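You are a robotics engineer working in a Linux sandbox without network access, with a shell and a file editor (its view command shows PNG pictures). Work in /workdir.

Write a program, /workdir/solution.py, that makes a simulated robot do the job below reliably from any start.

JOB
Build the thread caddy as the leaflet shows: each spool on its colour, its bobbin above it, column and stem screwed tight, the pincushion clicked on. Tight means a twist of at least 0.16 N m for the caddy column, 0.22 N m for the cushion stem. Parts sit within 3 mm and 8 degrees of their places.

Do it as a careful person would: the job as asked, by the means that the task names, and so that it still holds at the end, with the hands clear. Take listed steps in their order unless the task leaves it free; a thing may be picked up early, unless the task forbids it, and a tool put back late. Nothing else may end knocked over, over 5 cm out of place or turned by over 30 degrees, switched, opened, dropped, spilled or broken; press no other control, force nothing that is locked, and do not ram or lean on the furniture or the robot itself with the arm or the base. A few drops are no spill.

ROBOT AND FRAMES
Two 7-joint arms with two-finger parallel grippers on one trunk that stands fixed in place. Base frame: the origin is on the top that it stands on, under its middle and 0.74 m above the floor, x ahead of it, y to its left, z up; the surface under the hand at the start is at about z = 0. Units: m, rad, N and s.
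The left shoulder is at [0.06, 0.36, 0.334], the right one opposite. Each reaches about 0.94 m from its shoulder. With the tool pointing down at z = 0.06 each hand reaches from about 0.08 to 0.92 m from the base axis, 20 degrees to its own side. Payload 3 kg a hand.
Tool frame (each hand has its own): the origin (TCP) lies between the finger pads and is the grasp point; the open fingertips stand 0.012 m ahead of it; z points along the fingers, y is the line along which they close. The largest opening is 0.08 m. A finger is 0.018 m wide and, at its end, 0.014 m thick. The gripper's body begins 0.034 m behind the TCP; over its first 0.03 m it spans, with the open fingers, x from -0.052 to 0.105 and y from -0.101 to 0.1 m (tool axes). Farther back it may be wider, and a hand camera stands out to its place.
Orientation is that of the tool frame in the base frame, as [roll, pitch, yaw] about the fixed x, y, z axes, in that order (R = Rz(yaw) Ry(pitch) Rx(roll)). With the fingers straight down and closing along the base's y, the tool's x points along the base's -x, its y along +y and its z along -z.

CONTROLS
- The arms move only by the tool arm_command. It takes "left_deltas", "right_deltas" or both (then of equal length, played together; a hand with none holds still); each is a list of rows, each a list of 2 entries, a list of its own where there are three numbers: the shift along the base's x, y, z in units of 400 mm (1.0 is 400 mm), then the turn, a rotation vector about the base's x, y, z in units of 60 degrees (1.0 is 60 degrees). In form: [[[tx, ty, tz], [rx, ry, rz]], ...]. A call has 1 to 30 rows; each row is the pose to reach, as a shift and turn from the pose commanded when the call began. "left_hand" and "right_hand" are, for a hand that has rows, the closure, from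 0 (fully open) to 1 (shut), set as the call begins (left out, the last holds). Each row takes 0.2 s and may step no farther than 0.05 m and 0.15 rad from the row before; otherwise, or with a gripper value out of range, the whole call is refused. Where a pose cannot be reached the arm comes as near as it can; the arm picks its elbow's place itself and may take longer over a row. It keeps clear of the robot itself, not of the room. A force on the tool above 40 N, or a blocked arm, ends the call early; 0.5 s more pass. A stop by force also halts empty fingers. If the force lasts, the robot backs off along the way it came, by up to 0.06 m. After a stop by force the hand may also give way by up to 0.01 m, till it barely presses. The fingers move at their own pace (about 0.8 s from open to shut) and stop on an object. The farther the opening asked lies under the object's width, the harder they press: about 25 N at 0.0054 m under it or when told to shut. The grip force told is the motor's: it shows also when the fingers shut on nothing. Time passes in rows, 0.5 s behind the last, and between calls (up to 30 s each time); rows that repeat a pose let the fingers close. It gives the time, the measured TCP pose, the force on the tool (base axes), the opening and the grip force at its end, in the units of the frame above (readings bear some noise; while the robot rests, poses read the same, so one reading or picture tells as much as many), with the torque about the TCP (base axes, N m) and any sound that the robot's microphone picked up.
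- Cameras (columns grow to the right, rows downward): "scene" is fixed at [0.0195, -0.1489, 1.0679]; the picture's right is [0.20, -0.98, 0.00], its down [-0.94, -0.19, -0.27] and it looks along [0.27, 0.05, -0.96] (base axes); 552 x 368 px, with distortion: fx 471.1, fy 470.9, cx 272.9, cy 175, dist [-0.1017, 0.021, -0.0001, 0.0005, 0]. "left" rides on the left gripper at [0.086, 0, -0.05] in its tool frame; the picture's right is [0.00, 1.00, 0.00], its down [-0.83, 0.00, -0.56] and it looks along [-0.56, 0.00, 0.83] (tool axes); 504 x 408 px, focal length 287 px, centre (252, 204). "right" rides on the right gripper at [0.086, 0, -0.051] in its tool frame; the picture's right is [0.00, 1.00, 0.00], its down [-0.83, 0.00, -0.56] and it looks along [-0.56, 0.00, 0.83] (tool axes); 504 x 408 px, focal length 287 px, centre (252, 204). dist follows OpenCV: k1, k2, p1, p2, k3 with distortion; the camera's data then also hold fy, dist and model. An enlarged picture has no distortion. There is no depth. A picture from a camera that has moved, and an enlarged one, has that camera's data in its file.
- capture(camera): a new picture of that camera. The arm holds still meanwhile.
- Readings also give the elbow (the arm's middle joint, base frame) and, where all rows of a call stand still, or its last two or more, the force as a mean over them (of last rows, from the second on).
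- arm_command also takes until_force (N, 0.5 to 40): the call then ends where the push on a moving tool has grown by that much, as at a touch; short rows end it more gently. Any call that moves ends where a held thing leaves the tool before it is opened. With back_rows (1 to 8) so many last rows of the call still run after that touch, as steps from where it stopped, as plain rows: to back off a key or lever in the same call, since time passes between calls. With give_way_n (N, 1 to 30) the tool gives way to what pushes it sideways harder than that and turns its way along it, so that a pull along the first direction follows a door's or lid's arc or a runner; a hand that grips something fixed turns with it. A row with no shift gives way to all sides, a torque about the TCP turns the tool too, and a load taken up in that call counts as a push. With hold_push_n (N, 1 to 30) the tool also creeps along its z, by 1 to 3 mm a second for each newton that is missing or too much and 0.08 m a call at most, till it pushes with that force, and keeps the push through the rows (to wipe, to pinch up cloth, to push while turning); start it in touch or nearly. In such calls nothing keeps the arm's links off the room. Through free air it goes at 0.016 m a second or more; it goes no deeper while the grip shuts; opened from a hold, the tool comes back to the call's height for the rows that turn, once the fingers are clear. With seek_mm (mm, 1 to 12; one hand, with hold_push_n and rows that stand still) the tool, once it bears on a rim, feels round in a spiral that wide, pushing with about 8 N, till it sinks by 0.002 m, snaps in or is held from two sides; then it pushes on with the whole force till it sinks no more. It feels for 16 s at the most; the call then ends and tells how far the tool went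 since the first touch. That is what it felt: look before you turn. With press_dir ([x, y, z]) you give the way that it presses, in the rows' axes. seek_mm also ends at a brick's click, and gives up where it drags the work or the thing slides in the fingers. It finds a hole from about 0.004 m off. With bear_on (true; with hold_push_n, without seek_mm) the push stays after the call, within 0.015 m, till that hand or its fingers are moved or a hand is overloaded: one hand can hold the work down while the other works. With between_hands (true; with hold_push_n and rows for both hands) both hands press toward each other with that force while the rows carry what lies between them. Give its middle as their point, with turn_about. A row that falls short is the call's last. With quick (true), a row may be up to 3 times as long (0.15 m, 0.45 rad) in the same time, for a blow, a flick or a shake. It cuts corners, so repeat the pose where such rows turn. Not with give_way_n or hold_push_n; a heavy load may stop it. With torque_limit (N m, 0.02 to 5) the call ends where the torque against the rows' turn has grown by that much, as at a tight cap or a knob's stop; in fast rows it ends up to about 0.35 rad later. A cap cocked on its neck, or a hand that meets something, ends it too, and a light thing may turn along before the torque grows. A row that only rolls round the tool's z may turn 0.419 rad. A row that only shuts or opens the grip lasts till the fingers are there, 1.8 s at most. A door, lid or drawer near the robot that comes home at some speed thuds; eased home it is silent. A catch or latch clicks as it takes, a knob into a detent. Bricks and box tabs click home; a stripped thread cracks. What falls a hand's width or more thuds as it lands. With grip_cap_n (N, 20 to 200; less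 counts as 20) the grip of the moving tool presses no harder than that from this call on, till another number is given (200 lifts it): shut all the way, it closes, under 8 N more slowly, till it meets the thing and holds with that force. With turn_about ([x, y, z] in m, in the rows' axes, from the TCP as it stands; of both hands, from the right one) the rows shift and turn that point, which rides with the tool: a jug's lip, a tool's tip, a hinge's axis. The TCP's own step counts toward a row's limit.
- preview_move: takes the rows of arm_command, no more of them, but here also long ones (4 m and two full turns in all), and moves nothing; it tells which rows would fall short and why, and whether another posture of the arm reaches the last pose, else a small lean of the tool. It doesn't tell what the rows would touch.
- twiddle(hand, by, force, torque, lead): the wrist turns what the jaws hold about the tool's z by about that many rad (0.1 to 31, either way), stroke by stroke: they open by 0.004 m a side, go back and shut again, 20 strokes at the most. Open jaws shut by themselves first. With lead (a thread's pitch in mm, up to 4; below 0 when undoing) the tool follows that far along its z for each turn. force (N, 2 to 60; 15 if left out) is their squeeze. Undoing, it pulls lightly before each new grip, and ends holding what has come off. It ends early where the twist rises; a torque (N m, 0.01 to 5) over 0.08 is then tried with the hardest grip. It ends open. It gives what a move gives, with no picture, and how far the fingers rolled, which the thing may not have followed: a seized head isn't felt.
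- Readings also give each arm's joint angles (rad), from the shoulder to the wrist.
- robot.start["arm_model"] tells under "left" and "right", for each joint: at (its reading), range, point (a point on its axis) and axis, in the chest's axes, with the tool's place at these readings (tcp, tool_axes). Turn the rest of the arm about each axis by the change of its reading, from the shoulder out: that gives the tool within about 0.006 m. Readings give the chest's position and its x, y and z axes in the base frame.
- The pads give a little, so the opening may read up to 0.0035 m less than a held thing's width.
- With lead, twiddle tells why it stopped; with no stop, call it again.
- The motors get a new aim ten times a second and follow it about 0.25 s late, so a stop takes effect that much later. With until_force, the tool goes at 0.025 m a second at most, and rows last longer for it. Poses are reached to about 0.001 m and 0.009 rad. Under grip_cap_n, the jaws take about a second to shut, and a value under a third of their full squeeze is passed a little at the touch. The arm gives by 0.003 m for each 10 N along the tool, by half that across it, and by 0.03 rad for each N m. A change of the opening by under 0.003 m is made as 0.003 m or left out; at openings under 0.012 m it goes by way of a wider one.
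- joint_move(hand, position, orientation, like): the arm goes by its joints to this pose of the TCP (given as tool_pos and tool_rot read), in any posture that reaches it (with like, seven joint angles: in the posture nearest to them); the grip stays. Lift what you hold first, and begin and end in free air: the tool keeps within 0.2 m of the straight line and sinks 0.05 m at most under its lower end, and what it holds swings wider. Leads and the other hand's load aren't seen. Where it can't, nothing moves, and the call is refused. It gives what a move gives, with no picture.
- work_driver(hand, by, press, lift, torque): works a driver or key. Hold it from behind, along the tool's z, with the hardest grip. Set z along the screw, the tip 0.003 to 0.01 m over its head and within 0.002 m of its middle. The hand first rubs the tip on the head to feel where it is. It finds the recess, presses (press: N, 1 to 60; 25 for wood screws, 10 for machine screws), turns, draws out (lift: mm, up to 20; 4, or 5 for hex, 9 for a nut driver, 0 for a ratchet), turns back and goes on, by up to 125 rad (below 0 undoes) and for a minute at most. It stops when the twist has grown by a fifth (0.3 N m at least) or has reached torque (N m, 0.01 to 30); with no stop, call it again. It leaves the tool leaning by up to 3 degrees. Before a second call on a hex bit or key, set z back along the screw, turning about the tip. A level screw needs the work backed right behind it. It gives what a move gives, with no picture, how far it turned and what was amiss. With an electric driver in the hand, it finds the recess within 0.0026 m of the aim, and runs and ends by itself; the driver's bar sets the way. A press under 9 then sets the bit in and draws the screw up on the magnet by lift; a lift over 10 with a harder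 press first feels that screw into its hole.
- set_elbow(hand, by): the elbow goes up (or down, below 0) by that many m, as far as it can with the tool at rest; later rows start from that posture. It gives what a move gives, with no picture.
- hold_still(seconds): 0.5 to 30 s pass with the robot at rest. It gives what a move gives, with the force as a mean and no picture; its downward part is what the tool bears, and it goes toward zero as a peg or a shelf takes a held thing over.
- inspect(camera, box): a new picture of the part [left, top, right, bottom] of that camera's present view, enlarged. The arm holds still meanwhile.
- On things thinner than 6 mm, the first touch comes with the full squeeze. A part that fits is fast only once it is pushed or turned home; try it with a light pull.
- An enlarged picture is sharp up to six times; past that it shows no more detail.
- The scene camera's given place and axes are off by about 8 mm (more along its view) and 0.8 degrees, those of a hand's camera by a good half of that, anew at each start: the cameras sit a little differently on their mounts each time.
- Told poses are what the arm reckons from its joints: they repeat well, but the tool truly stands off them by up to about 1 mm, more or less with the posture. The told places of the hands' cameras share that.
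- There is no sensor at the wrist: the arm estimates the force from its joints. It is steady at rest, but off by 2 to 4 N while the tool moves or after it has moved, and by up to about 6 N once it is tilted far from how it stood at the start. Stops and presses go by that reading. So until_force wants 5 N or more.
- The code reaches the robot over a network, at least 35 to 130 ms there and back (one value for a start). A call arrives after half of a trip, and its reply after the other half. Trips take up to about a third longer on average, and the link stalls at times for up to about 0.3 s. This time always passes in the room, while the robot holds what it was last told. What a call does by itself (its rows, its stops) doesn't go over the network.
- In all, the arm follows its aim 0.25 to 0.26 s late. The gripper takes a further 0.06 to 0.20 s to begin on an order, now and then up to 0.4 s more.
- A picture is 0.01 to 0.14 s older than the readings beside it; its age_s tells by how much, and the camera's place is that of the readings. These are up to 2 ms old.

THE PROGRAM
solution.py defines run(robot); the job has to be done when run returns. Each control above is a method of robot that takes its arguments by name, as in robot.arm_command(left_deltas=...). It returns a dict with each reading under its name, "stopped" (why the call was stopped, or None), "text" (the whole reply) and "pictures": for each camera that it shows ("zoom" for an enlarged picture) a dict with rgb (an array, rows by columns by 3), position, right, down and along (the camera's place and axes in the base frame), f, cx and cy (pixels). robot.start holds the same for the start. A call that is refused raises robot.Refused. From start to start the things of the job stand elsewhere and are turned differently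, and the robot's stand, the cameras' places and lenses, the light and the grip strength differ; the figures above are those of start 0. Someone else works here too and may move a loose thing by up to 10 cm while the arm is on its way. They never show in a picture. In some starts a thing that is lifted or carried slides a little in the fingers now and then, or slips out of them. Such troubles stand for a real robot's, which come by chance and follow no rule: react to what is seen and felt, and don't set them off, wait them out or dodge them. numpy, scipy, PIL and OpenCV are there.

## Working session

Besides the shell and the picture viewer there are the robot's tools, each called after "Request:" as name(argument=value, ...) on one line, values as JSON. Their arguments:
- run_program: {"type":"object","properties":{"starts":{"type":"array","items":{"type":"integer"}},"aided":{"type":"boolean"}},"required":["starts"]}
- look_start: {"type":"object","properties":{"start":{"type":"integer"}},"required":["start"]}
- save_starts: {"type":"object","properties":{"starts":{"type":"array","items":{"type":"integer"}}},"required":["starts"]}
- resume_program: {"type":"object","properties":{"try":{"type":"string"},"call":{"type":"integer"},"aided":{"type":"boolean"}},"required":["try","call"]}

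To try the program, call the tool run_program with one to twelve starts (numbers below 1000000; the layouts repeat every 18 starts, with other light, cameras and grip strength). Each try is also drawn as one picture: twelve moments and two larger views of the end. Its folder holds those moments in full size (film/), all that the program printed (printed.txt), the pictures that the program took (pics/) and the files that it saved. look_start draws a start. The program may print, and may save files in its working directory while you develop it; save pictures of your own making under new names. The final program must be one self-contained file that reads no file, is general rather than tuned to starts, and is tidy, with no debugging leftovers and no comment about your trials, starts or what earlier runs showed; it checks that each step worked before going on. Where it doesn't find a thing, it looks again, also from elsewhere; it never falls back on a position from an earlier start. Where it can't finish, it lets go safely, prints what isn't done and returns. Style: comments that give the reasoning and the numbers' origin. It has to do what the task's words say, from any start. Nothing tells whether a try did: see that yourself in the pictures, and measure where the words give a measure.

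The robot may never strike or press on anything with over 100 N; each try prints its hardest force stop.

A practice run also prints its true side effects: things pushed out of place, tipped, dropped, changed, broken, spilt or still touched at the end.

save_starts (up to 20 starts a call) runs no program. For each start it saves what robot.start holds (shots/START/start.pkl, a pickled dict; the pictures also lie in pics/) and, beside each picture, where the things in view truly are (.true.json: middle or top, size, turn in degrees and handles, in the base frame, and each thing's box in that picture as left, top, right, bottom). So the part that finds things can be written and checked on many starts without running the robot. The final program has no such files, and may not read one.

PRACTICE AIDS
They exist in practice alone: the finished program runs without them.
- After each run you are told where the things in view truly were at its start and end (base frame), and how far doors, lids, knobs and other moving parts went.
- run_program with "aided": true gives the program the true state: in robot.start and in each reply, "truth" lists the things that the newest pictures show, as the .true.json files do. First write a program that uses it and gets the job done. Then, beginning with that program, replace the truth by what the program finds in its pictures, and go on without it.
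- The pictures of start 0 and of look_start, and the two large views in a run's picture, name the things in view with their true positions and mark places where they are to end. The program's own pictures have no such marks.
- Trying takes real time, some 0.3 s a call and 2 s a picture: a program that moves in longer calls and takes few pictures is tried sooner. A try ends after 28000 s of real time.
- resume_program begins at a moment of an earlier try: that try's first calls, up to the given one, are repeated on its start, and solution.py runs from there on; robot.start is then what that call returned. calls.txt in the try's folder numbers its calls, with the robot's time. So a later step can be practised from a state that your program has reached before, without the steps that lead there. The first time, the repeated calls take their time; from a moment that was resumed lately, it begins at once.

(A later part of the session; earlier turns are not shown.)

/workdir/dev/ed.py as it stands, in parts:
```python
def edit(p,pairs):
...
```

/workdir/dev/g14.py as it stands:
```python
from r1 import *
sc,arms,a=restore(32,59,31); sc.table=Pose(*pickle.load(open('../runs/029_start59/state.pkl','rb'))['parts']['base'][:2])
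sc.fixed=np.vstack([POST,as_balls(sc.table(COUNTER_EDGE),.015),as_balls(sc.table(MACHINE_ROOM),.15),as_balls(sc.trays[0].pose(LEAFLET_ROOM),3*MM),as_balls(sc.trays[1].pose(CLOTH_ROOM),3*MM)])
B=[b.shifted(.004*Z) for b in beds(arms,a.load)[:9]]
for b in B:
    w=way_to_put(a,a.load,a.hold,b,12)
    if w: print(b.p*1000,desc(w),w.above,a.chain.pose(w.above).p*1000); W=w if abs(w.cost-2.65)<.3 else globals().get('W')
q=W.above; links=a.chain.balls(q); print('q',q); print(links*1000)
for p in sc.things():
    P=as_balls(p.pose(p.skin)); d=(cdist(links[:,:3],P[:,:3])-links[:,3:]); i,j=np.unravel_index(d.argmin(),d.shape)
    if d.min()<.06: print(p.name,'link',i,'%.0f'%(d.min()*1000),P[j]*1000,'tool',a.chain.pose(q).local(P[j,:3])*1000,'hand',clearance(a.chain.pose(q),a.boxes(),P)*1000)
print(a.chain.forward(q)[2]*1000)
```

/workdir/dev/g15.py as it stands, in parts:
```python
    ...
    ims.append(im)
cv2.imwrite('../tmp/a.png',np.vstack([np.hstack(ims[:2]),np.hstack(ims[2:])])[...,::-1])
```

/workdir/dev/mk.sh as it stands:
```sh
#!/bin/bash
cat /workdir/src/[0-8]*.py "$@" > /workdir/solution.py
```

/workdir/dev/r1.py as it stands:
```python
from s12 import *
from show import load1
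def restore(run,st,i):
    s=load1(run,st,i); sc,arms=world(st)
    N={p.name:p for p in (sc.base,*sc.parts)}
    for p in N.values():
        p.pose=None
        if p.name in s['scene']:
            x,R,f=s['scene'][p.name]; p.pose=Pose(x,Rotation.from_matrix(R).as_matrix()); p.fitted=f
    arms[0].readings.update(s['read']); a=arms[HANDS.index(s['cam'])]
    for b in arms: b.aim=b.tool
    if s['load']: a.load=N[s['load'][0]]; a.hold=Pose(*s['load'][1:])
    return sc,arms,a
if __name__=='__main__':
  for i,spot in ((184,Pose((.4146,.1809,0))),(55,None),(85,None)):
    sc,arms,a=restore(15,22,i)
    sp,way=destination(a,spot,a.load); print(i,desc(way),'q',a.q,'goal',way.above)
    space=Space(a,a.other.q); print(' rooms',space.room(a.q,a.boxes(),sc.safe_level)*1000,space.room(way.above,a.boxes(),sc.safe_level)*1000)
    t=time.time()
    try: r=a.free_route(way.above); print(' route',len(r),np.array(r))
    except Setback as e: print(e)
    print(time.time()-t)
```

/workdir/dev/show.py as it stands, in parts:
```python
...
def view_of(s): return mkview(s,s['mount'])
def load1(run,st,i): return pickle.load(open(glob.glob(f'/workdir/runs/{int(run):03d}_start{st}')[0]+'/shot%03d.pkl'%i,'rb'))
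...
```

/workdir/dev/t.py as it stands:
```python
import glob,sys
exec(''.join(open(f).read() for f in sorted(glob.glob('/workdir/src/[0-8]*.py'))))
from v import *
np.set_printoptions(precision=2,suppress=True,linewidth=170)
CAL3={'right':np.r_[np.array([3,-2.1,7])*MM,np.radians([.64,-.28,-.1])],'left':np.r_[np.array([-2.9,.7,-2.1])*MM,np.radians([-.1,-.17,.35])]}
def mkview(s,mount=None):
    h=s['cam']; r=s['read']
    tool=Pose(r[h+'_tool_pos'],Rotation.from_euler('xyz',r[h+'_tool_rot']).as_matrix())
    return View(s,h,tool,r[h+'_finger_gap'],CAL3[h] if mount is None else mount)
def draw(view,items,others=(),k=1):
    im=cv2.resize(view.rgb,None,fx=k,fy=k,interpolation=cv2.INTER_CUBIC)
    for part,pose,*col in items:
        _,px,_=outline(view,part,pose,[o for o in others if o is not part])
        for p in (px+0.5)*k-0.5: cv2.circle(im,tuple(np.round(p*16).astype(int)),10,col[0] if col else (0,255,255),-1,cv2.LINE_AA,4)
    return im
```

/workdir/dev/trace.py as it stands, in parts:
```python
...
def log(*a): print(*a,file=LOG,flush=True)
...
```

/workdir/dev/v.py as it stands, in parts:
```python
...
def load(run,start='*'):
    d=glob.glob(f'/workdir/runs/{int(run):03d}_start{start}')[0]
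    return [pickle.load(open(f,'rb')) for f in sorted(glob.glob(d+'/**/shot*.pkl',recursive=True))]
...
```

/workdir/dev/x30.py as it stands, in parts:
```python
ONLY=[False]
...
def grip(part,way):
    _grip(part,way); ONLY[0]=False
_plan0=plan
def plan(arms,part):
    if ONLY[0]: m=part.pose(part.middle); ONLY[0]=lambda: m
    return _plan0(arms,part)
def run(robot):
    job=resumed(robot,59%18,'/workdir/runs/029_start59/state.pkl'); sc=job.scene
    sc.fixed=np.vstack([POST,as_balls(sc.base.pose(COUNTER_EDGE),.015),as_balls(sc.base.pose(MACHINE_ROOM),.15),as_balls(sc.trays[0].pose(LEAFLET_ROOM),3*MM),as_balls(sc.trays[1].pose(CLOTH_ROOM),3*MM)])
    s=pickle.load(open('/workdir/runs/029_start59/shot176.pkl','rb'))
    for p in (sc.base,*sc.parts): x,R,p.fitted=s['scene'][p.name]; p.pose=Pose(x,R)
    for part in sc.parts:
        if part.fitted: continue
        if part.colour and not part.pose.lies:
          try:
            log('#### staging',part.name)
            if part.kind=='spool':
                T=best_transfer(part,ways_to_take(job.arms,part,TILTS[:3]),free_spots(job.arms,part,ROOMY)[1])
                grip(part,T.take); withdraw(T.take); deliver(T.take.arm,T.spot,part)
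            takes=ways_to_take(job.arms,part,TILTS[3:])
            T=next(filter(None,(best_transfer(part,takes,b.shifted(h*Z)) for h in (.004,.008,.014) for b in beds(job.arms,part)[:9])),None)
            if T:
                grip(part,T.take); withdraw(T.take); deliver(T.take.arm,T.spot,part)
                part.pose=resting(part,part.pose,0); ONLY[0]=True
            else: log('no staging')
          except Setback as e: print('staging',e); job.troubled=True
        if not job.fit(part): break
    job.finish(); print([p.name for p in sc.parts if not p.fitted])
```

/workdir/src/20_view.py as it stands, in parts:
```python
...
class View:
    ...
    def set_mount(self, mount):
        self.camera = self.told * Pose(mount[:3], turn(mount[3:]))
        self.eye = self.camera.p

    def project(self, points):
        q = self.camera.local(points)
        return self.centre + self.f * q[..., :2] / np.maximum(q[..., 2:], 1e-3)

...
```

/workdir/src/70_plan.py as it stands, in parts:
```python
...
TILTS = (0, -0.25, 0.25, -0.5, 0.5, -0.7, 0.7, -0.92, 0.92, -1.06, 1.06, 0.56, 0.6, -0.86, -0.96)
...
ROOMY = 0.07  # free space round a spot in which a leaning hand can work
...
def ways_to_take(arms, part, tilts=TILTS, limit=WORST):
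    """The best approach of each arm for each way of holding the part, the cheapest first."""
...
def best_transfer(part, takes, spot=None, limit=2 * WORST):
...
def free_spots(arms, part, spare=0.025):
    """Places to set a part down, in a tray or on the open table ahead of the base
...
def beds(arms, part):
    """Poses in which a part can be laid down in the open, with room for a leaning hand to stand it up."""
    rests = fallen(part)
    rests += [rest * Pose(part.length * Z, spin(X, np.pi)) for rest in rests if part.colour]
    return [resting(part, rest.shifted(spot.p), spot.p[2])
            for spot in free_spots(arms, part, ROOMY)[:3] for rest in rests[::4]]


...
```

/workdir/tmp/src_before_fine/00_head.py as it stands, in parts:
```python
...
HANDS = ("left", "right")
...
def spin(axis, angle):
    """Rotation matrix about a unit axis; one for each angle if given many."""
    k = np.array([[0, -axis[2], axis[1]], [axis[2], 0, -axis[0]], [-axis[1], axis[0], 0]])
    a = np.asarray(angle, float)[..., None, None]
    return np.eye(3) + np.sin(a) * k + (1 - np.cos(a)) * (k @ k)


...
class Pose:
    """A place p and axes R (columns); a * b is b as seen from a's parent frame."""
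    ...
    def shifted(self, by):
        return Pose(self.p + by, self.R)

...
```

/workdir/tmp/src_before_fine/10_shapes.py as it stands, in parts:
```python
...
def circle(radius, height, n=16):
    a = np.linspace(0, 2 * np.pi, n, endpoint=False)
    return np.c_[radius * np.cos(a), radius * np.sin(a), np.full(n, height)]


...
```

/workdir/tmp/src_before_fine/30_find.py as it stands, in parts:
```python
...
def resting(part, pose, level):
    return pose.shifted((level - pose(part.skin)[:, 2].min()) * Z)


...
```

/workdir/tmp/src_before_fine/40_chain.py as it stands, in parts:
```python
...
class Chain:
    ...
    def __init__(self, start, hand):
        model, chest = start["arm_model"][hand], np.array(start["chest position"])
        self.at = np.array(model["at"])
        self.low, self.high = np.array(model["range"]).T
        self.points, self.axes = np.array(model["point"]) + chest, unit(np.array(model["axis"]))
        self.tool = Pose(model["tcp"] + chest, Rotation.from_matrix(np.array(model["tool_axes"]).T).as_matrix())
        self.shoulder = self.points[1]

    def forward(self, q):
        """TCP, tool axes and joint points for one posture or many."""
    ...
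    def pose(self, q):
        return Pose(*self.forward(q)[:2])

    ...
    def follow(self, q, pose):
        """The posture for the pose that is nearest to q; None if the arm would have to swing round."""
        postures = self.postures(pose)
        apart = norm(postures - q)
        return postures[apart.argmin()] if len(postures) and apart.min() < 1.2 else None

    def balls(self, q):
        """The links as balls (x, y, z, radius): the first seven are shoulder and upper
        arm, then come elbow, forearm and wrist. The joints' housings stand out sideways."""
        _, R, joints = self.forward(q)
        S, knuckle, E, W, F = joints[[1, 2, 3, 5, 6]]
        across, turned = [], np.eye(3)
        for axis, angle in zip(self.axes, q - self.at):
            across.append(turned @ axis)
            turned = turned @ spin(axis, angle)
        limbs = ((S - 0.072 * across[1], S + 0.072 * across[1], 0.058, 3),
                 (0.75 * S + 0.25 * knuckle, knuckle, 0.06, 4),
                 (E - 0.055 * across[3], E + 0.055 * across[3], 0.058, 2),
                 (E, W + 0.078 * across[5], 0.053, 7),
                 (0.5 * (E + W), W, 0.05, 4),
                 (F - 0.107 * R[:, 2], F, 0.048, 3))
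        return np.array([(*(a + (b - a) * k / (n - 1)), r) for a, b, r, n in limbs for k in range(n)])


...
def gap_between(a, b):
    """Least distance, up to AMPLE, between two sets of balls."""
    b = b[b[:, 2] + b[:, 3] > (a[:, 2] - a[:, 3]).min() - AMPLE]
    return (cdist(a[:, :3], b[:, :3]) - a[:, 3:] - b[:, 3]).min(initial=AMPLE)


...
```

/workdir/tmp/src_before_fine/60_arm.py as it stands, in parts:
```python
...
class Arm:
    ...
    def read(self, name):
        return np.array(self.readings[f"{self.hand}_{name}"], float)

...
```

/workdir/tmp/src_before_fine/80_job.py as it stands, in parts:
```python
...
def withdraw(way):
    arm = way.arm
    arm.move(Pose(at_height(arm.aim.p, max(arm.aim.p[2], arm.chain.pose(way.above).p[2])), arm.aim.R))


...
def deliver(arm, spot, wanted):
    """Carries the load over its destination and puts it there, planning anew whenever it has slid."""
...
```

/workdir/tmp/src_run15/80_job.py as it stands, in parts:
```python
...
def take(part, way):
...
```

View /workdir/tmp/a.png

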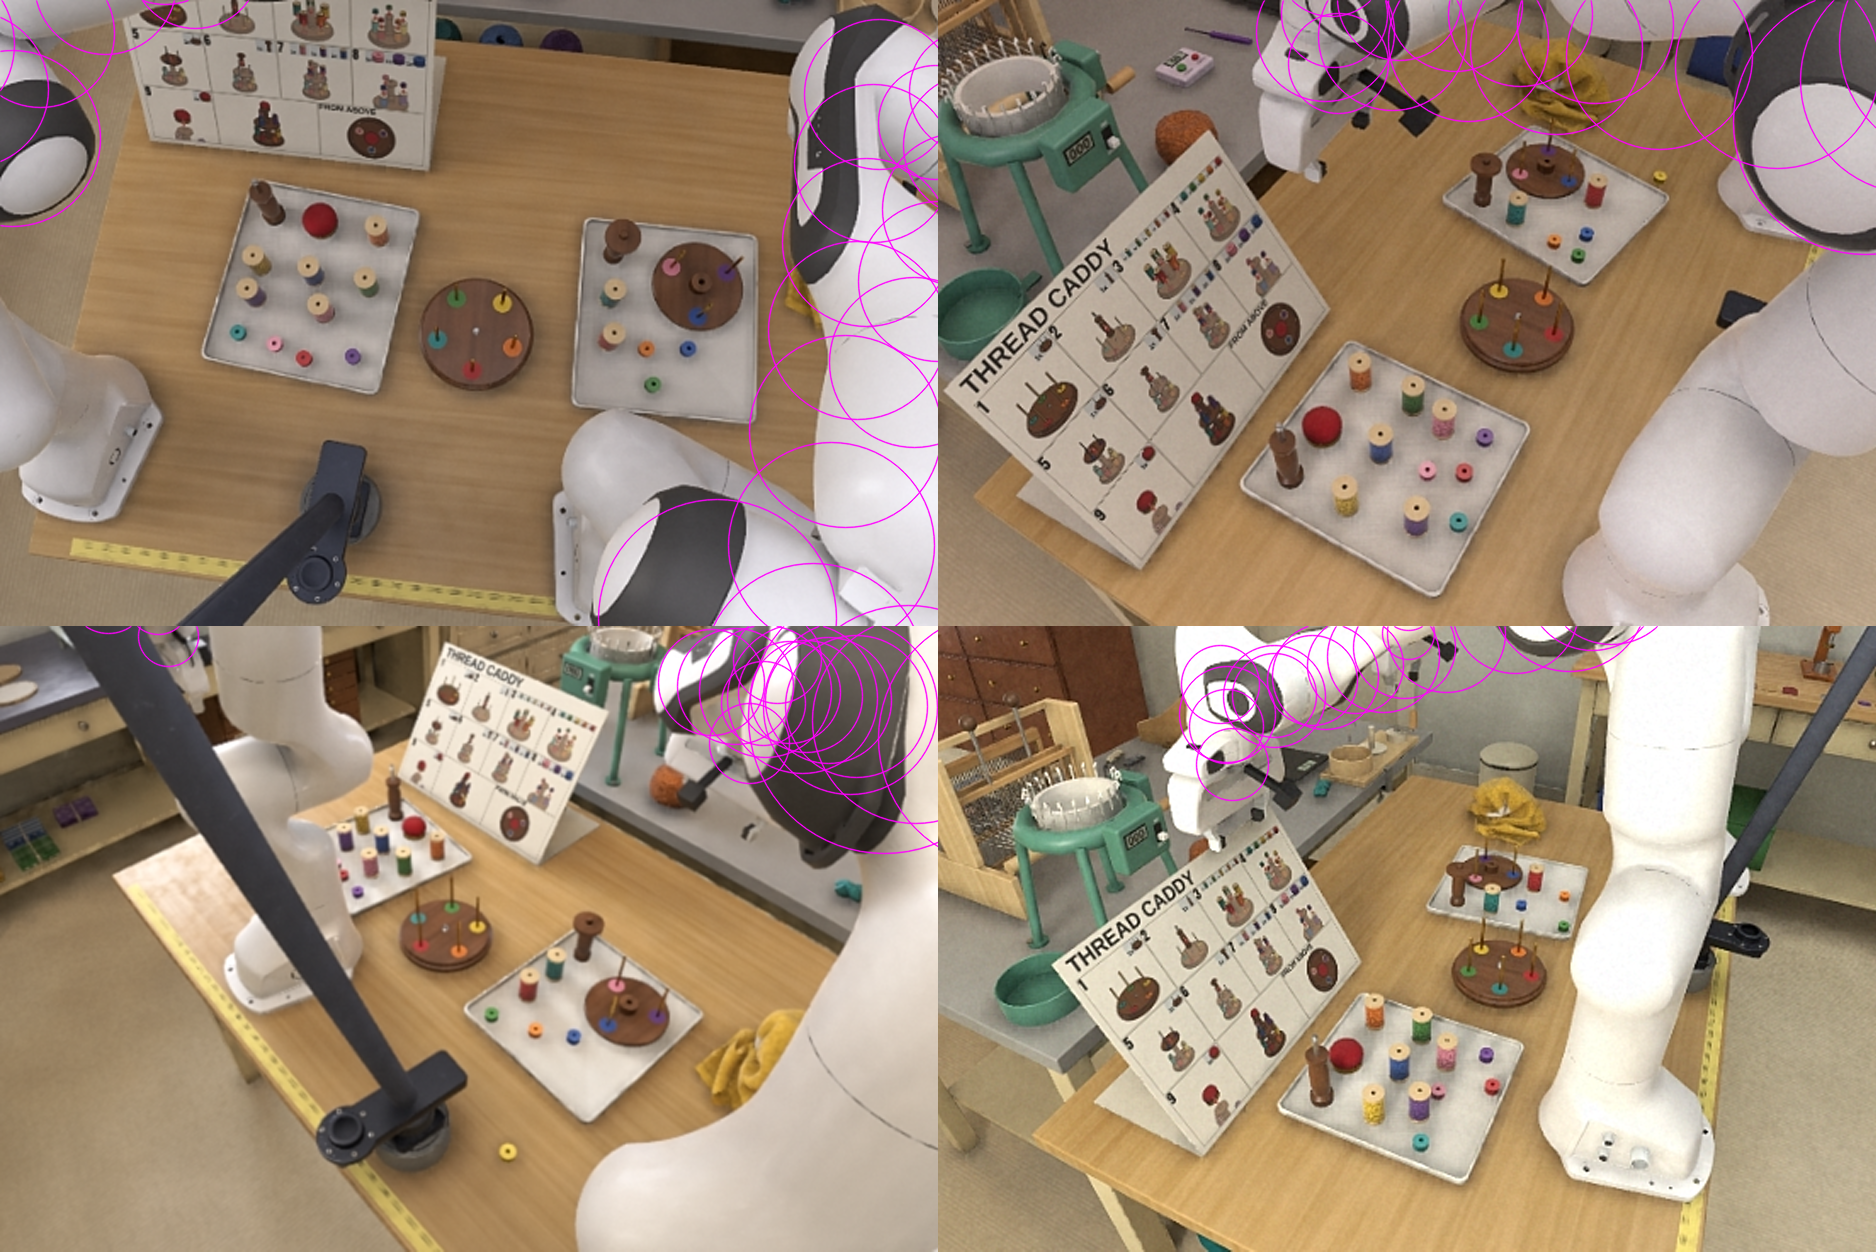

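```bash
cd /workdir/dev; cat > /tmp/e.py <<'E'
import sys; sys.path.insert(0,'.')
from ed import edit
edit('40_chain.py',[("""        self.shoulder = self.points[1]
""","""        self.shoulder = self.points[1]
        self.inward = -np.sign(self.shoulder[1])  # the arms are mirror images of each other
"""),("(E, W + 0.078 * across[5], 0.053, 7)","(E, W + 0.078 * self.inward * across[5], 0.053, 7)")])
E
python3 /tmp/e.py; cat >> g14.py <<'E'
for up in (.02,.025,.03,.033,.04):
    qq=a.chain.follow(q,a.chain.pose(q).shifted(up*Z)); print(up,gap_between(a.chain.balls(qq),sc.balls())*1000)
from show import view_of
ims=[]
for run,st in ((29,59),(29,62),(29,68)):
  for i in (3,7):
    v=view_of(load1(run,st,i)); v.set_mount(pickle.load(open(f'../runs/0{run}_start{st}/state.pkl','rb'))['mounts'][HANDS.index(v.hand)])
    im=cv2.resize(v.rgb,None,fx=1.8,fy=1.8,interpolation=cv2.INTER_CUBIC)
    for b in arms:
        for r,h in ((.078,0),(.078,.07),(.078,.14),(.062,.165),(.062,.22)):
            for p in v.project(circle(r,h,90)+np.r_[b.chain.shoulder[:2],0]+(.004,.006,0)): cv2.circle(im,tuple(((p+.5)*1.8).astype(int)),1,(255,0,255),-1)
    ims.append(im[::-1,::-1])
cv2.imwrite('../tmp/a.png',np.vstack([np.hstack(ims[:2]),np.hstack(ims[2:4])])[...,::-1])
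E
OMP_NUM_THREADS=1 timeout 500 python3 g14.py | tail -12
```

```text
Traceback (most recent call last):
  File "/workdir/dev/g14.py", line 8, in <module>
    q=W.above; links=a.chain.balls(q); print('q',q); print(links*1000)
      ^
NameError: name 'W' is not defined. Did you mean: 'w'?
```

```bash
cd /workdir/dev; sed -i 's/^q=W.above; /q=np.array([1.29,0.65,-0.49,2.04,-1.34,0.65,-0.68]); /; s/; print(links\*1000)//' g14.py; OMP_NUM_THREADS=1 timeout 500 python3 g14.py | tail -22
```

```text
q [ 1.29  0.65 -0.49  2.04 -1.34  0.65 -0.68]
column link 15 43 [310.26  77.17 144.19   0.  ] tool [ -52.84 -173.58 -181.49] hand 40.0
tier link 15 -18 [333.24  40.24 188.19   0.  ] tool [ -11.59 -130.9  -198.93] hand 18.833016976714134
stem link 15 -14 [326.49  61.99 214.19   0.  ] tool [  10.61 -153.58 -212.61] hand 40.0
pink spool link 15 36 [337.02 104.06 170.19   0.  ] tool [ -11.96 -189.51 -167.7 ] hand 40.0
purple spool link 15 -5 [343.17  31.1  170.19   0.  ] tool [ -23.02 -118.92 -183.7 ] hand 16.3181871175766
blue spool link 15 43 [276.62  71.66 170.19   0.  ] tool [ -50.18 -179.99 -223.8 ] hand 40.0
pink bobbin link 15 34 [334.79 107.99 181.89   0.  ] tool [  -2.69 -193.95 -174.9 ] hand 40.0
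[[ 60.1  360.   333.9 ]
 [ 60.1  360.   333.9 ]
 [113.07 176.23 585.5 ]
 [166.49 131.33 541.46]
 [395.33 -17.27 258.96]
 [395.33 -17.27 258.96]
 [461.36 -52.2  142.32]]
0.02 -9.940285857099225
0.025 -9.617420983608065
0.03 -6.76029733047321
0.033 -4.877802203488865
0.04 -2.6019527855639173
```

View /workdir/tmp/a.png

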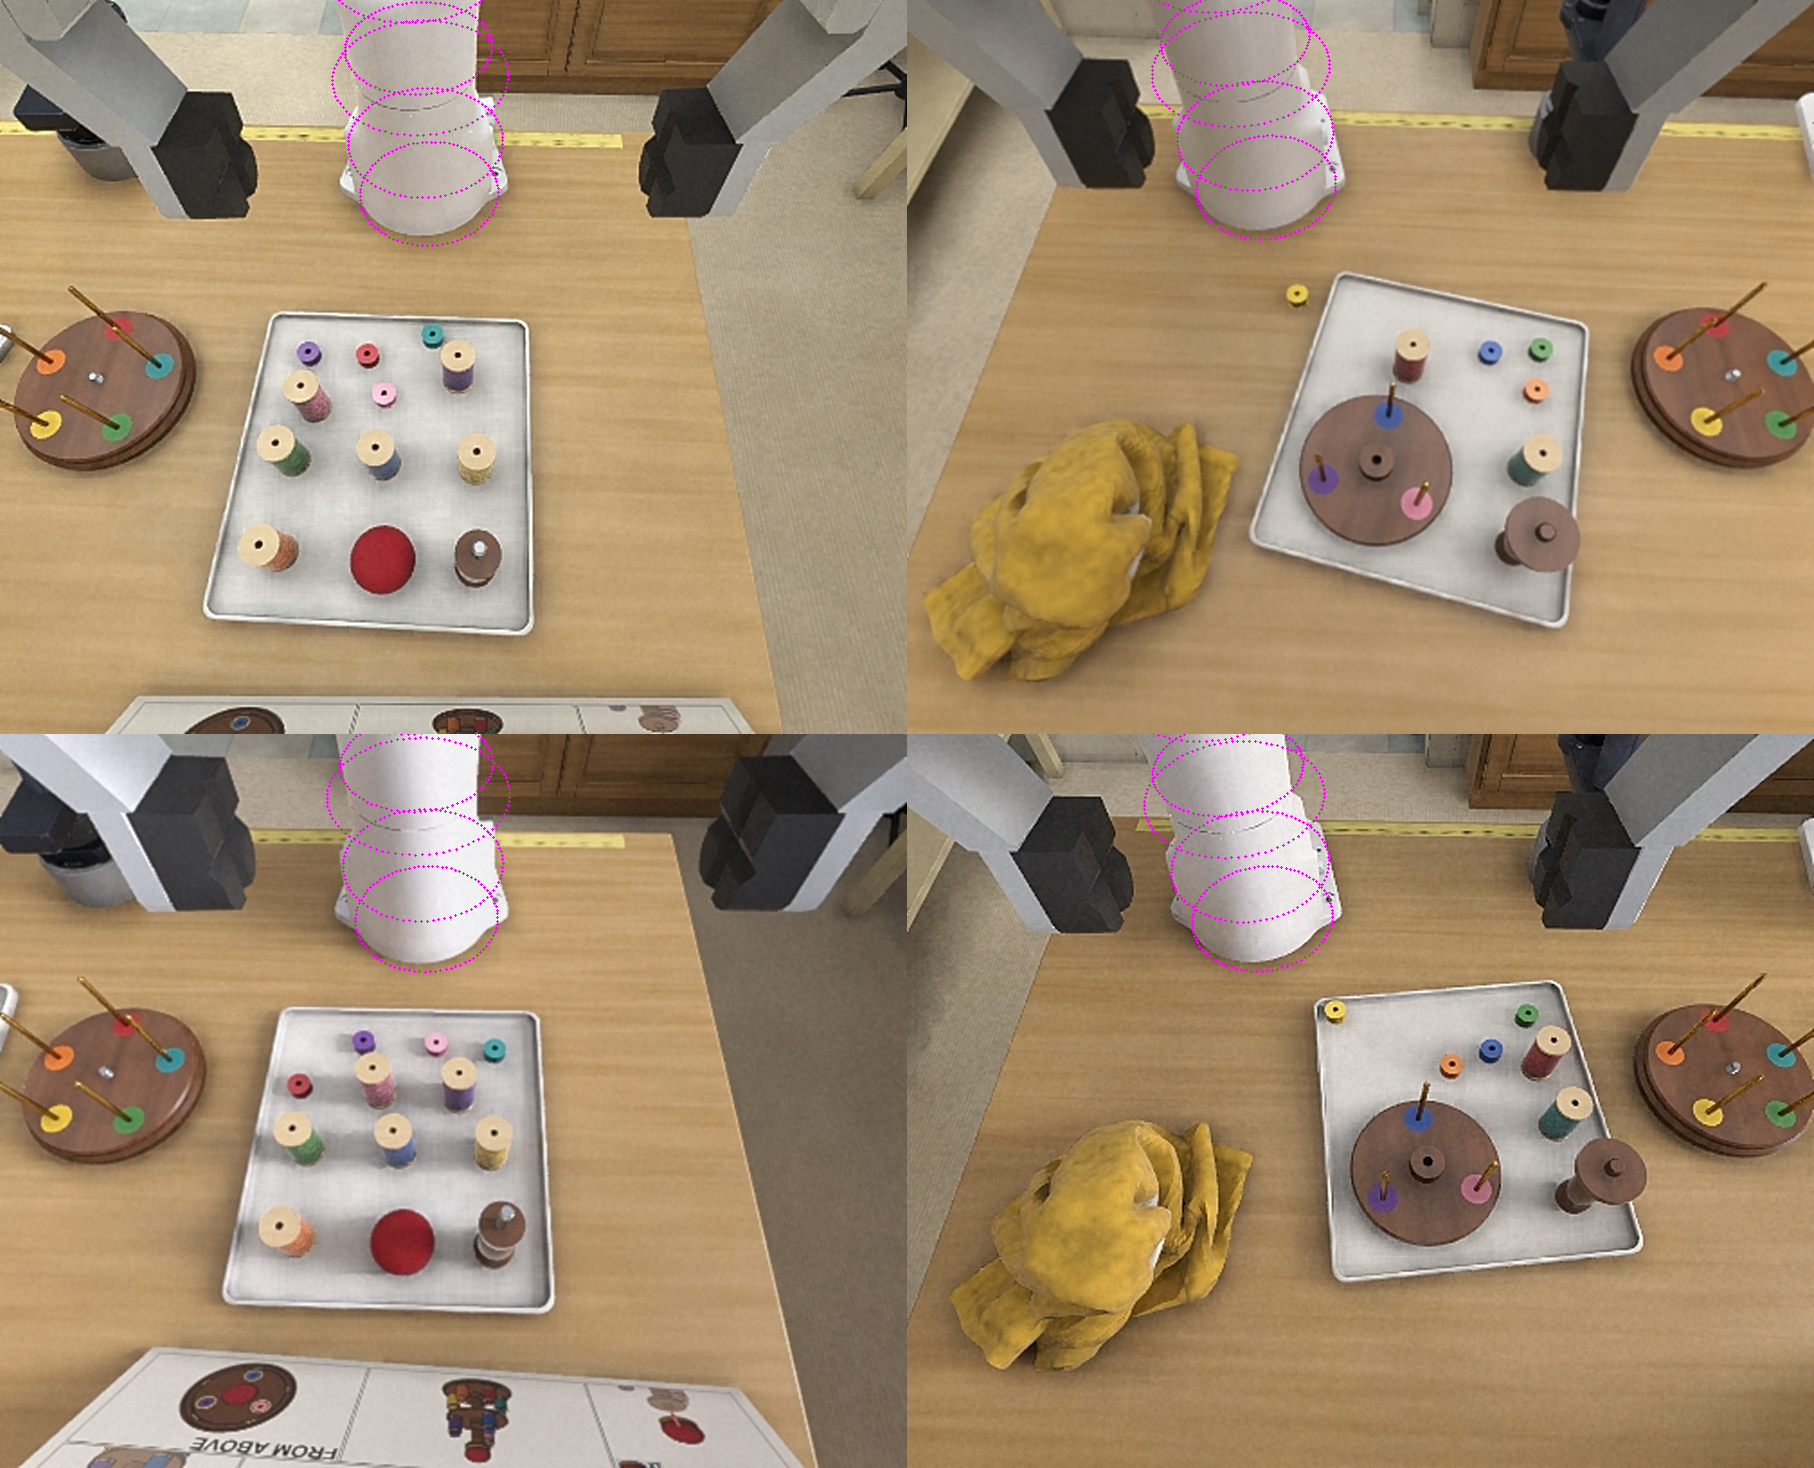

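```bash
cd /workdir/dev; grep -l "PEDESTAL\|pedestals" *.py | tr '\n' ' '; sed -n 30,60p s12.py; ls ../tmp/scene*; ls -d ../runs/02[4-9]*
```

```text
e20.py f5.py f6.py g4.py g8.py o3.py orc.py             line+=f'{part.pose.p[:2]}'
            for k in range(6):
                T=plan(arms,part)
                if T is None: line+=' FAIL'; hard=True; break
                hard|=T.cost>4 or T.spot is not None
                line+=f' | {T.part.name if T.part is not part else ""} {desc(T.take)} > {desc(T.put)}'
                if T.spot is None: break
                line+=f' to {T.spot.p[:2]}'; T.part.pose=T.spot
        else: line+=' MISSING'; hard=True
        if hard or os.environ.get('ALL'): print(line,f'{time.time()-t:.1f}s',flush=True)
        part.pose=part.home; part.fitted=True
    print('total %.0fs'%(time.time()-t0),flush=True)
../tmp/scene0.pkl
../tmp/scene10.pkl
../tmp/scene11.pkl
../tmp/scene14.pkl
../tmp/scene16.pkl
../tmp/scene17.pkl
../tmp/scene4.pkl
../tmp/scene6.pkl
../tmp/scene7.pkl
../tmp/scene8.pkl
../runs/024_start12
../runs/024_start13
../runs/024_start15
../runs/024_start9
../runs/025_start15
../runs/025_start18
../runs/025_start20
../runs/025_start22
../runs/025_start27
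../runs/025_start31
../runs/026_start1
../runs/026_start22
../runs/027_start36
../runs/027_start38
../runs/027_start40
../runs/027_start42
../runs/027_start43
../runs/027_start45
../runs/027_start46
../runs/027_start53
../runs/028_start45
../runs/029_start55
../runs/029_start57
../runs/029_start58
../runs/029_start59
../runs/029_start62
../runs/029_start63
../runs/029_start65
../runs/029_start66
../runs/029_start67
../runs/029_start68
../runs/029_start69
../runs/029_start70
```

```bash
cd /workdir/dev; export OMP_NUM_THREADS=1; cat orc.py | head -40; cat o3.py | head -40; (timeout 570 python3 s12.py 36 38 40 42 43 45 46 53 55 57 > /tmp/a.txt 2>&1 &) ; timeout 570 python3 s12.py 58 59 62 63 65 66 67 68 69 70 > /tmp/b.txt 2>&1; cat /tmp/a.txt /tmp/b.txt
```

```text
from s12 import *
import re,collections
O=pickle.load(open('/workdir/runs/014_start3/oracle.pkl','rb')); rb=FakeRobot(3); C={h:Chain(rb.start,h) for h in HANDS}
res=collections.defaultdict(list)
for o in O:
    m=re.search(r'\(row (\d+): ([^;]*);',o['text'])
    ch=C[o['hand']]; oc=C['left' if o['hand']=='right' else 'right']
    k=int(m.group(1))-1 if m else 29; why=m.group(2) if m else 'none'
    q=o['q']; 
    for p in o['poses'][:k+1]:
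        q2=ch.follow(q,Pose(*p))
        if q2 is None: break
        q=q2
    pose=Pose(*o['poses'][k]); links=ch.balls(q); boxes=hand_boxes(o['gap'])
    def cl(balls,own=False): return (round(1000*clearance(pose,boxes,balls,-1)),round(1000*gap_between(links[7:] if not own else links[-3:],balls)))
    other=np.vstack([oc.balls(o['oq']),PEDESTAL+np.r_[oc.shoulder[:2],0,0]]); own=np.vstack([links[:7],PEDESTAL+np.r_[ch.shoulder[:2],0,0]])
    res[why].append((o['name'],k,q2 is not None,'oth',cl(other),'own',cl(own,True),'post',cl(POST),'z',round(pose.p[2],2),'p',round(float(np.arcsin(-pose.R[2,0])),1),'d',round(norm((pose.p-ch.shoulder)[:2]),2),'low',round(1000*lowest(pose,boxes)),round(1000*(links[:,2]-links[:,3]).min())))
for w,a in res.items():
    print('==',w,len(a))
    for r in a[:28]: print(' ',*r)
from t import *
import pickle
D=pickle.load(open('/workdir/tmp/o2.pkl','rb'))
PED=PEDESTAL+[.06,-.36,0,0]; rows={}
for d in D:
    if 'body' in d['why'] and d.get('k',0)>6 and d['z']<0.03:
        a,b=[Pose(*d['poses'][d['k']-j]) for j in (2,1)]
        cs=[[clearance(p,HAND_BOXES[i:i+1],PED) for i in range(6)] for p in (a,b)]
        rows.setdefault((d['pitch'],d['off'],d['z']),{})[d['hand'][0],round(np.degrees(d['b']))]=f"{min(cs[1])*1000:.0f}-{min(cs[0])*1000:.0f}#{np.argmin(cs[1])}"
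cols=sorted({c for r in rows.values() for c in r}); print(' '*22,cols)
for k,r in rows.items(): print('%5.2f %5.2f %5.3f'%k,'   ',' '.join(f"{r.get(c,''):>10}" for c in cols))
START 36 [ 0.26 -0.13 -0.  ] 2 13207
yellow bobbin [ 0.1  -0.47] |  r 5.02 hd  -80 p -0.86 d0 > r 1.84 hd    4 p -0.86 d0 17.6s
red bobbin    [0.18 0.1 ] |  l 3.53 hd -150 p -0.50 d0 > l 1.23 hd -143 p -0.50 d0 12.0s
blue bobbin   [ 0.29 -0.41] |  l 3.35 hd -110 p 0.25 d0 > l 1.05 hd    2 p 0.25 d0 53.4s
total 118s
START 38 [0.31 0.02 0.  ] 2 13207
red bobbin    [0.26 0.25] | purple bobbin r 0.77 hd -130 p 0.00 d0 > r 0.93 hd  132 p 0.00 d0 to [ 0.43 -0.02] |  r 0.78 hd  180 p 0.00 d0 > r 0.61 hd -145 p 0.00 d0 20.2s
total 63s
START 40 [0.25 0.25 0.  ] 2 13207
teal bobbin   [0.19 0.59] |  l 1.54 hd  -90 p 0.56 d0 > l 0.86 hd  170 p 0.56 d0 to [0.52 0.01] |  r 0.20 hd  180 p 0.00 d0 > r 0.70 hd  136 p 0.00 d0 11.1s
yellow bobbin [ 0.04 -0.13] |  l 4.67 hd  160 p 0.60 d0 > l 1.31 hd  136 p 0.60 d0 3.1s
red bobbin    [0.19 0.49] | pink spool r 2.08 hd  130 p 0.56 d0 > r 0.84 hd -148 p 0.56 d0 to [0.52 0.01] |  l 5.85 hd   20 p -0.50 d0 > l 1.03 hd  -50 p -0.50 d0 to [0.51 0.1 ] |  r 0.30 hd   50 p 0.00 d0 > r 0.61 hd  156 p 0.00 d0 22.8s
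blue spool    [0.29 0.51] |  l 0.87 hd -130 p 0.50 d0 > l 0.76 hd  129 p 0.50 d0 to [0.37 0.  ] |  r 0.53 hd -130 p -0.25 d0 > r 3.36 hd  156 p -0.25 d0 11.2s
pink bobbin   [0.18 0.54] |  l 1.81 hd   30 p -0.92 d0 > l 2.86 hd   46 p -0.92 d0 32.6s
purple bobbin [0.24 0.41] |  l 3.07 hd   70 p -0.86 d0 > l 1.85 hd  -54 p -0.86 d0 12.1s
total 125s
START 42 [ 0.25  0.13 -0.  ] 2 13207
teal bobbin   [0.21 0.47] |  l 2.20 hd   60 p -0.86 d0 > l 1.39 hd  -21 p -0.86 d0 to [ 0.49 -0.01] |  r 0.22 hd -140 p 0.00 d0 > r 0.60 hd  139 p 0.00 d0 11.4s
pink bobbin   [0.21 0.4 ] |  l 2.12 hd   20 p -0.92 d0 > l 2.54 hd   41 p -0.92 d0 24.6s
blue bobbin   [ 0.18 -0.15] |  l 2.20 hd -100 p 0.00 d0 > l 0.21 hd   39 p 0.00 d0 to [ 0.49 -0.01] |  r 0.55 hd -140 p -0.25 d0 > r 1.00 hd  179 p -0.25 d0 9.7s
total 95s
START 43 [ 0.24  0.25 -0.  ] 2 13207
teal bobbin   [0.18 0.59] |  l 2.26 hd  120 p -0.70 d0 > l 1.07 hd  -20 p -0.70 d0 to [0.51 0.01] |  r 0.20 hd  170 p 0.00 d0 > r 0.89 hd  156 p 0.00 d0 14.9s
red bobbin    [0.18 0.49] | pink spool r 2.64 hd  140 p 0.60 d0 > r 0.90 hd -150 p 0.60 d0 to [0.51 0.01] | purple spool l 1.14 hd -100 p 0.56 d0 > l 0.99 hd  133 p 0.56 d0 to [0.5 0.1] |  l 3.45 hd   50 p -0.70 d0 > l 1.08 hd  -40 p -0.70 d0 to [ 0.56 -0.03] |  r 0.52 hd  -70 p 0.00 d0 > r 0.71 hd  156 p 0.00 d0 38.8s
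blue spool    [0.28 0.51] |  l 1.03 hd   40 p -0.50 d0 > l 0.76 hd  -50 p -0.50 d0 to [ 0.38 -0.  ] |  r 0.20 hd   30 p 0.00 d0 > r 4.47 hd  156 p 0.00 d18 21.0s
pink bobbin   [0.18 0.52] |  l 1.80 hd   50 p -0.92 d0 > l 3.10 hd   47 p -0.92 d0 30.6s
purple bobbin [0.18 0.43] |  l 3.01 hd   40 p -0.92 d0 > l 2.09 hd  -55 p -0.92 d0 16.5s
total 156s
START 58 [ 0.25  0.25 -0.  ] 2 13207
teal bobbin   [0.19 0.59] |  l 1.59 hd  -90 p 0.56 d0 > l 0.86 hd -180 p 0.56 d0 to [0.53 0.01] |  r 0.20 hd  180 p 0.00 d0 > r 0.70 hd  136 p 0.00 d0 12.0s
yellow bobbin [ 0.04 -0.13] |  l 4.67 hd  160 p 0.60 d0 > l 1.32 hd  155 p 0.60 d0 3.2s
red bobbin    [0.19 0.49] | pink spool r 2.07 hd  130 p 0.56 d0 > r 0.84 hd -149 p 0.56 d0 to [0.53 0.01] |  l 5.63 hd   30 p -0.50 d0 > l 1.37 hd  -93 p -0.50 d0 to [0.28 0.04] |  r 0.21 hd  -20 p 0.00 d0 > r 0.61 hd  156 p 0.00 d0 27.8s
blue spool    [0.29 0.51] |  l 0.86 hd -130 p 0.50 d0 > l 0.76 hd  132 p 0.50 d0 to [ 0.39 -0.  ] |  r 0.53 hd   40 p -0.25 d0 > r 3.33 hd  156 p -0.25 d0 10.4s
pink bobbin   [0.19 0.54] |  l 1.80 hd   30 p -0.92 d0 > l 2.85 hd   44 p -0.92 d0 29.4s
purple bobbin [0.24 0.41] |  l 2.89 hd   70 p -0.92 d0 > l 2.20 hd  -42 p -0.92 d0 11.1s
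total 126s
START 59 [0.31 0.08 0.  ] 2 13207
total 53s
START 62 [ 0.27  0.09 -0.  ] 2 13207
teal bobbin   [0.24 0.43] |  l 2.57 hd   70 p -0.92 d0 > l 2.93 hd   41 p -0.92 d0 19.0s
total 78s
START 63 [ 0.31  0.01 -0.  ] 2 13207
total 43s
START 65 [ 0.27  0.14 -0.  ] 2 13207
teal bobbin   [0.25 0.5 ] |  l 2.19 hd   80 p -0.70 d0 > l 1.09 hd  -15 p -0.70 d0 to [0.52 0.01] |  r 0.26 hd -150 p 0.00 d0 > r 0.60 hd  142 p 0.00 d0 9.3s
red bobbin    [0.2  0.37] | pink spool r 0.89 hd -150 p 0.00 d0 > r 0.28 hd   30 p 0.00 d0 to [0.43 0.1 ] | blue spool r 0.57 hd  150 p 0.25 d0 > r 0.58 hd -140 p 0.25 d0 to [0.52 0.01] |  r 2.30 hd  180 p 0.50 d0 > r 1.63 hd    9 p 0.50 d0 24.4s
total 97s
START 66 [0.3  0.09 0.  ] 2 13207
total 55s
START 67 [0.29 0.   0.  ] 2 13207
total 47s
START 68 [0.32 0.07 0.  ] 2 13207
total 67s
```

```bash
cd /workdir/dev; python3 - <<'E'
s=open('x30.py').read()
a=s.index("            if part.kind=='spool':"); b=s.index("            else: log('no staging')")
s=s[:a]+'''            takes=ways_to_take(job.arms,part,TILTS[:5] if part.kind=='spool' else TILTS[3:])
            B=[b.shifted(.007*Z) for b in beds(job.arms,part)[:9]]
            if part.kind=='spool': B=[resting(part,Pose(free_spots(job.arms,part,ROOMY)[1].p,spin(Z,a)@spin(Y,.75)),0) for a in (-1.6,-1.2,-2,1.6)]
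            T=next(filter(None,(best_transfer(part,takes,b) for b in B)),None)
            if T:
                grip(part,T.take); withdraw(T.take); deliver(T.take.arm,T.spot,part)
                part.pose=resting(part,part.pose,0); ONLY[0]=True
                if part.kind=='spool': part.pose=None; job.troubled=True
'''+s[b:]
s=s.replace("    return _plan0(arms,part)\n","    return _plan0(arms,part)\nplan.dt=0\n")
open('x30.py','w').write(s)
E
./mk.sh trace.py x30.py
```

```text
(no output)
```

Request:
resume_program(try="029_start59", call=741)

```text
start 59: the program ran to its end; ended at 2083 s after 454 calls; force stops 0; side effects: none; picture: runs/033_start59/film.png
truly, at the start (base frame, m): caddy tier middle [0.389, -0.233, 0.043], turned -104.0 degrees; silk spool middle [0.297, -0.203, 0.029], turned 137.0 degrees; silk bobbin middle [0.28, 0.316, 0.01], turned -92.0 degrees; silk spool middle [0.453, 0.259, 0.029], turned -92.0 degrees; silk bobbin middle [0.32, -0.09, 0.01], turned -151.0 degrees; silk spool middle [0.384, 0.415, 0.029], turned -92.0 degrees; silk spool middle [0.378, 0.259, 0.029], turned -92.0 degrees; silk bobbin middle [0.279, -0.08, 0.01], turned -104.0 degrees; silk spool middle [0.39, -0.108, 0.029], turned -104.0 degrees; silk bobbin middle [0.259, 0.376, 0.01], turned -5.0 degrees; silk spool middle [0.381, 0.337, 0.029], turned -92.0 degrees; silk bobbin middle [0.282, -0.127, 0.01], turned 51.0 degrees; silk spool middle [0.301, 0.4, 0.029], turned 98.0 degrees; silk bobbin middle [0.278, 0.261, 0.01], turned -92.0 degrees; silk spool middle [0.329, 0.272, 0.029], turned 23.0 degrees; silk bobbin middle [0.32, 0.334, 0.01], turned 8.0 degrees
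truly, at the end (base frame, m): caddy tier middle [0.311, 0.079, 0.149], turned -91.0 degrees; silk spool middle [0.257, 0.081, 0.047], turned 146.0 degrees; silk bobbin middle [0.258, 0.082, 0.078], turned -63.0 degrees; silk spool middle [0.292, 0.03, 0.047], turned 155.0 degrees; silk spool middle [0.352, 0.047, 0.047], turned 5.0 degrees; silk spool middle [0.355, 0.109, 0.047], turned 136.0 degrees; silk bobbin middle [0.355, 0.109, 0.078], turned -38.0 degrees; silk spool middle [0.297, 0.13, 0.047], turned -166.0 degrees; silk bobbin middle [0.296, 0.13, 0.078], turned 71.0 degrees; silk spool middle [0.266, 0.081, 0.145], turned -122.0 degrees; silk bobbin middle [0.266, 0.08, 0.176], turned 41.0 degrees; silk spool middle [0.333, 0.039, 0.145], turned 147.0 degrees; silk spool middle [0.334, 0.117, 0.145], turned -9.0 degrees; silk bobbin middle [0.334, 0.118, 0.176], turned -19.0 degrees; caddy column middle [0.311, 0.079, 0.083], turned 79.0 degrees; cushion stem middle [0.311, 0.079, 0.179], turned 123.0 degrees
staging the right arm was stopped: stopped in row 4 (right hand): the held thing left the tool; the commanded pose is now the measured one
pink bobbin: the pink bobbin is not where it was
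staging the purple bobbin is not seen in the fingers
blue bobbin: the blue bobbin is not where it was
[]
```

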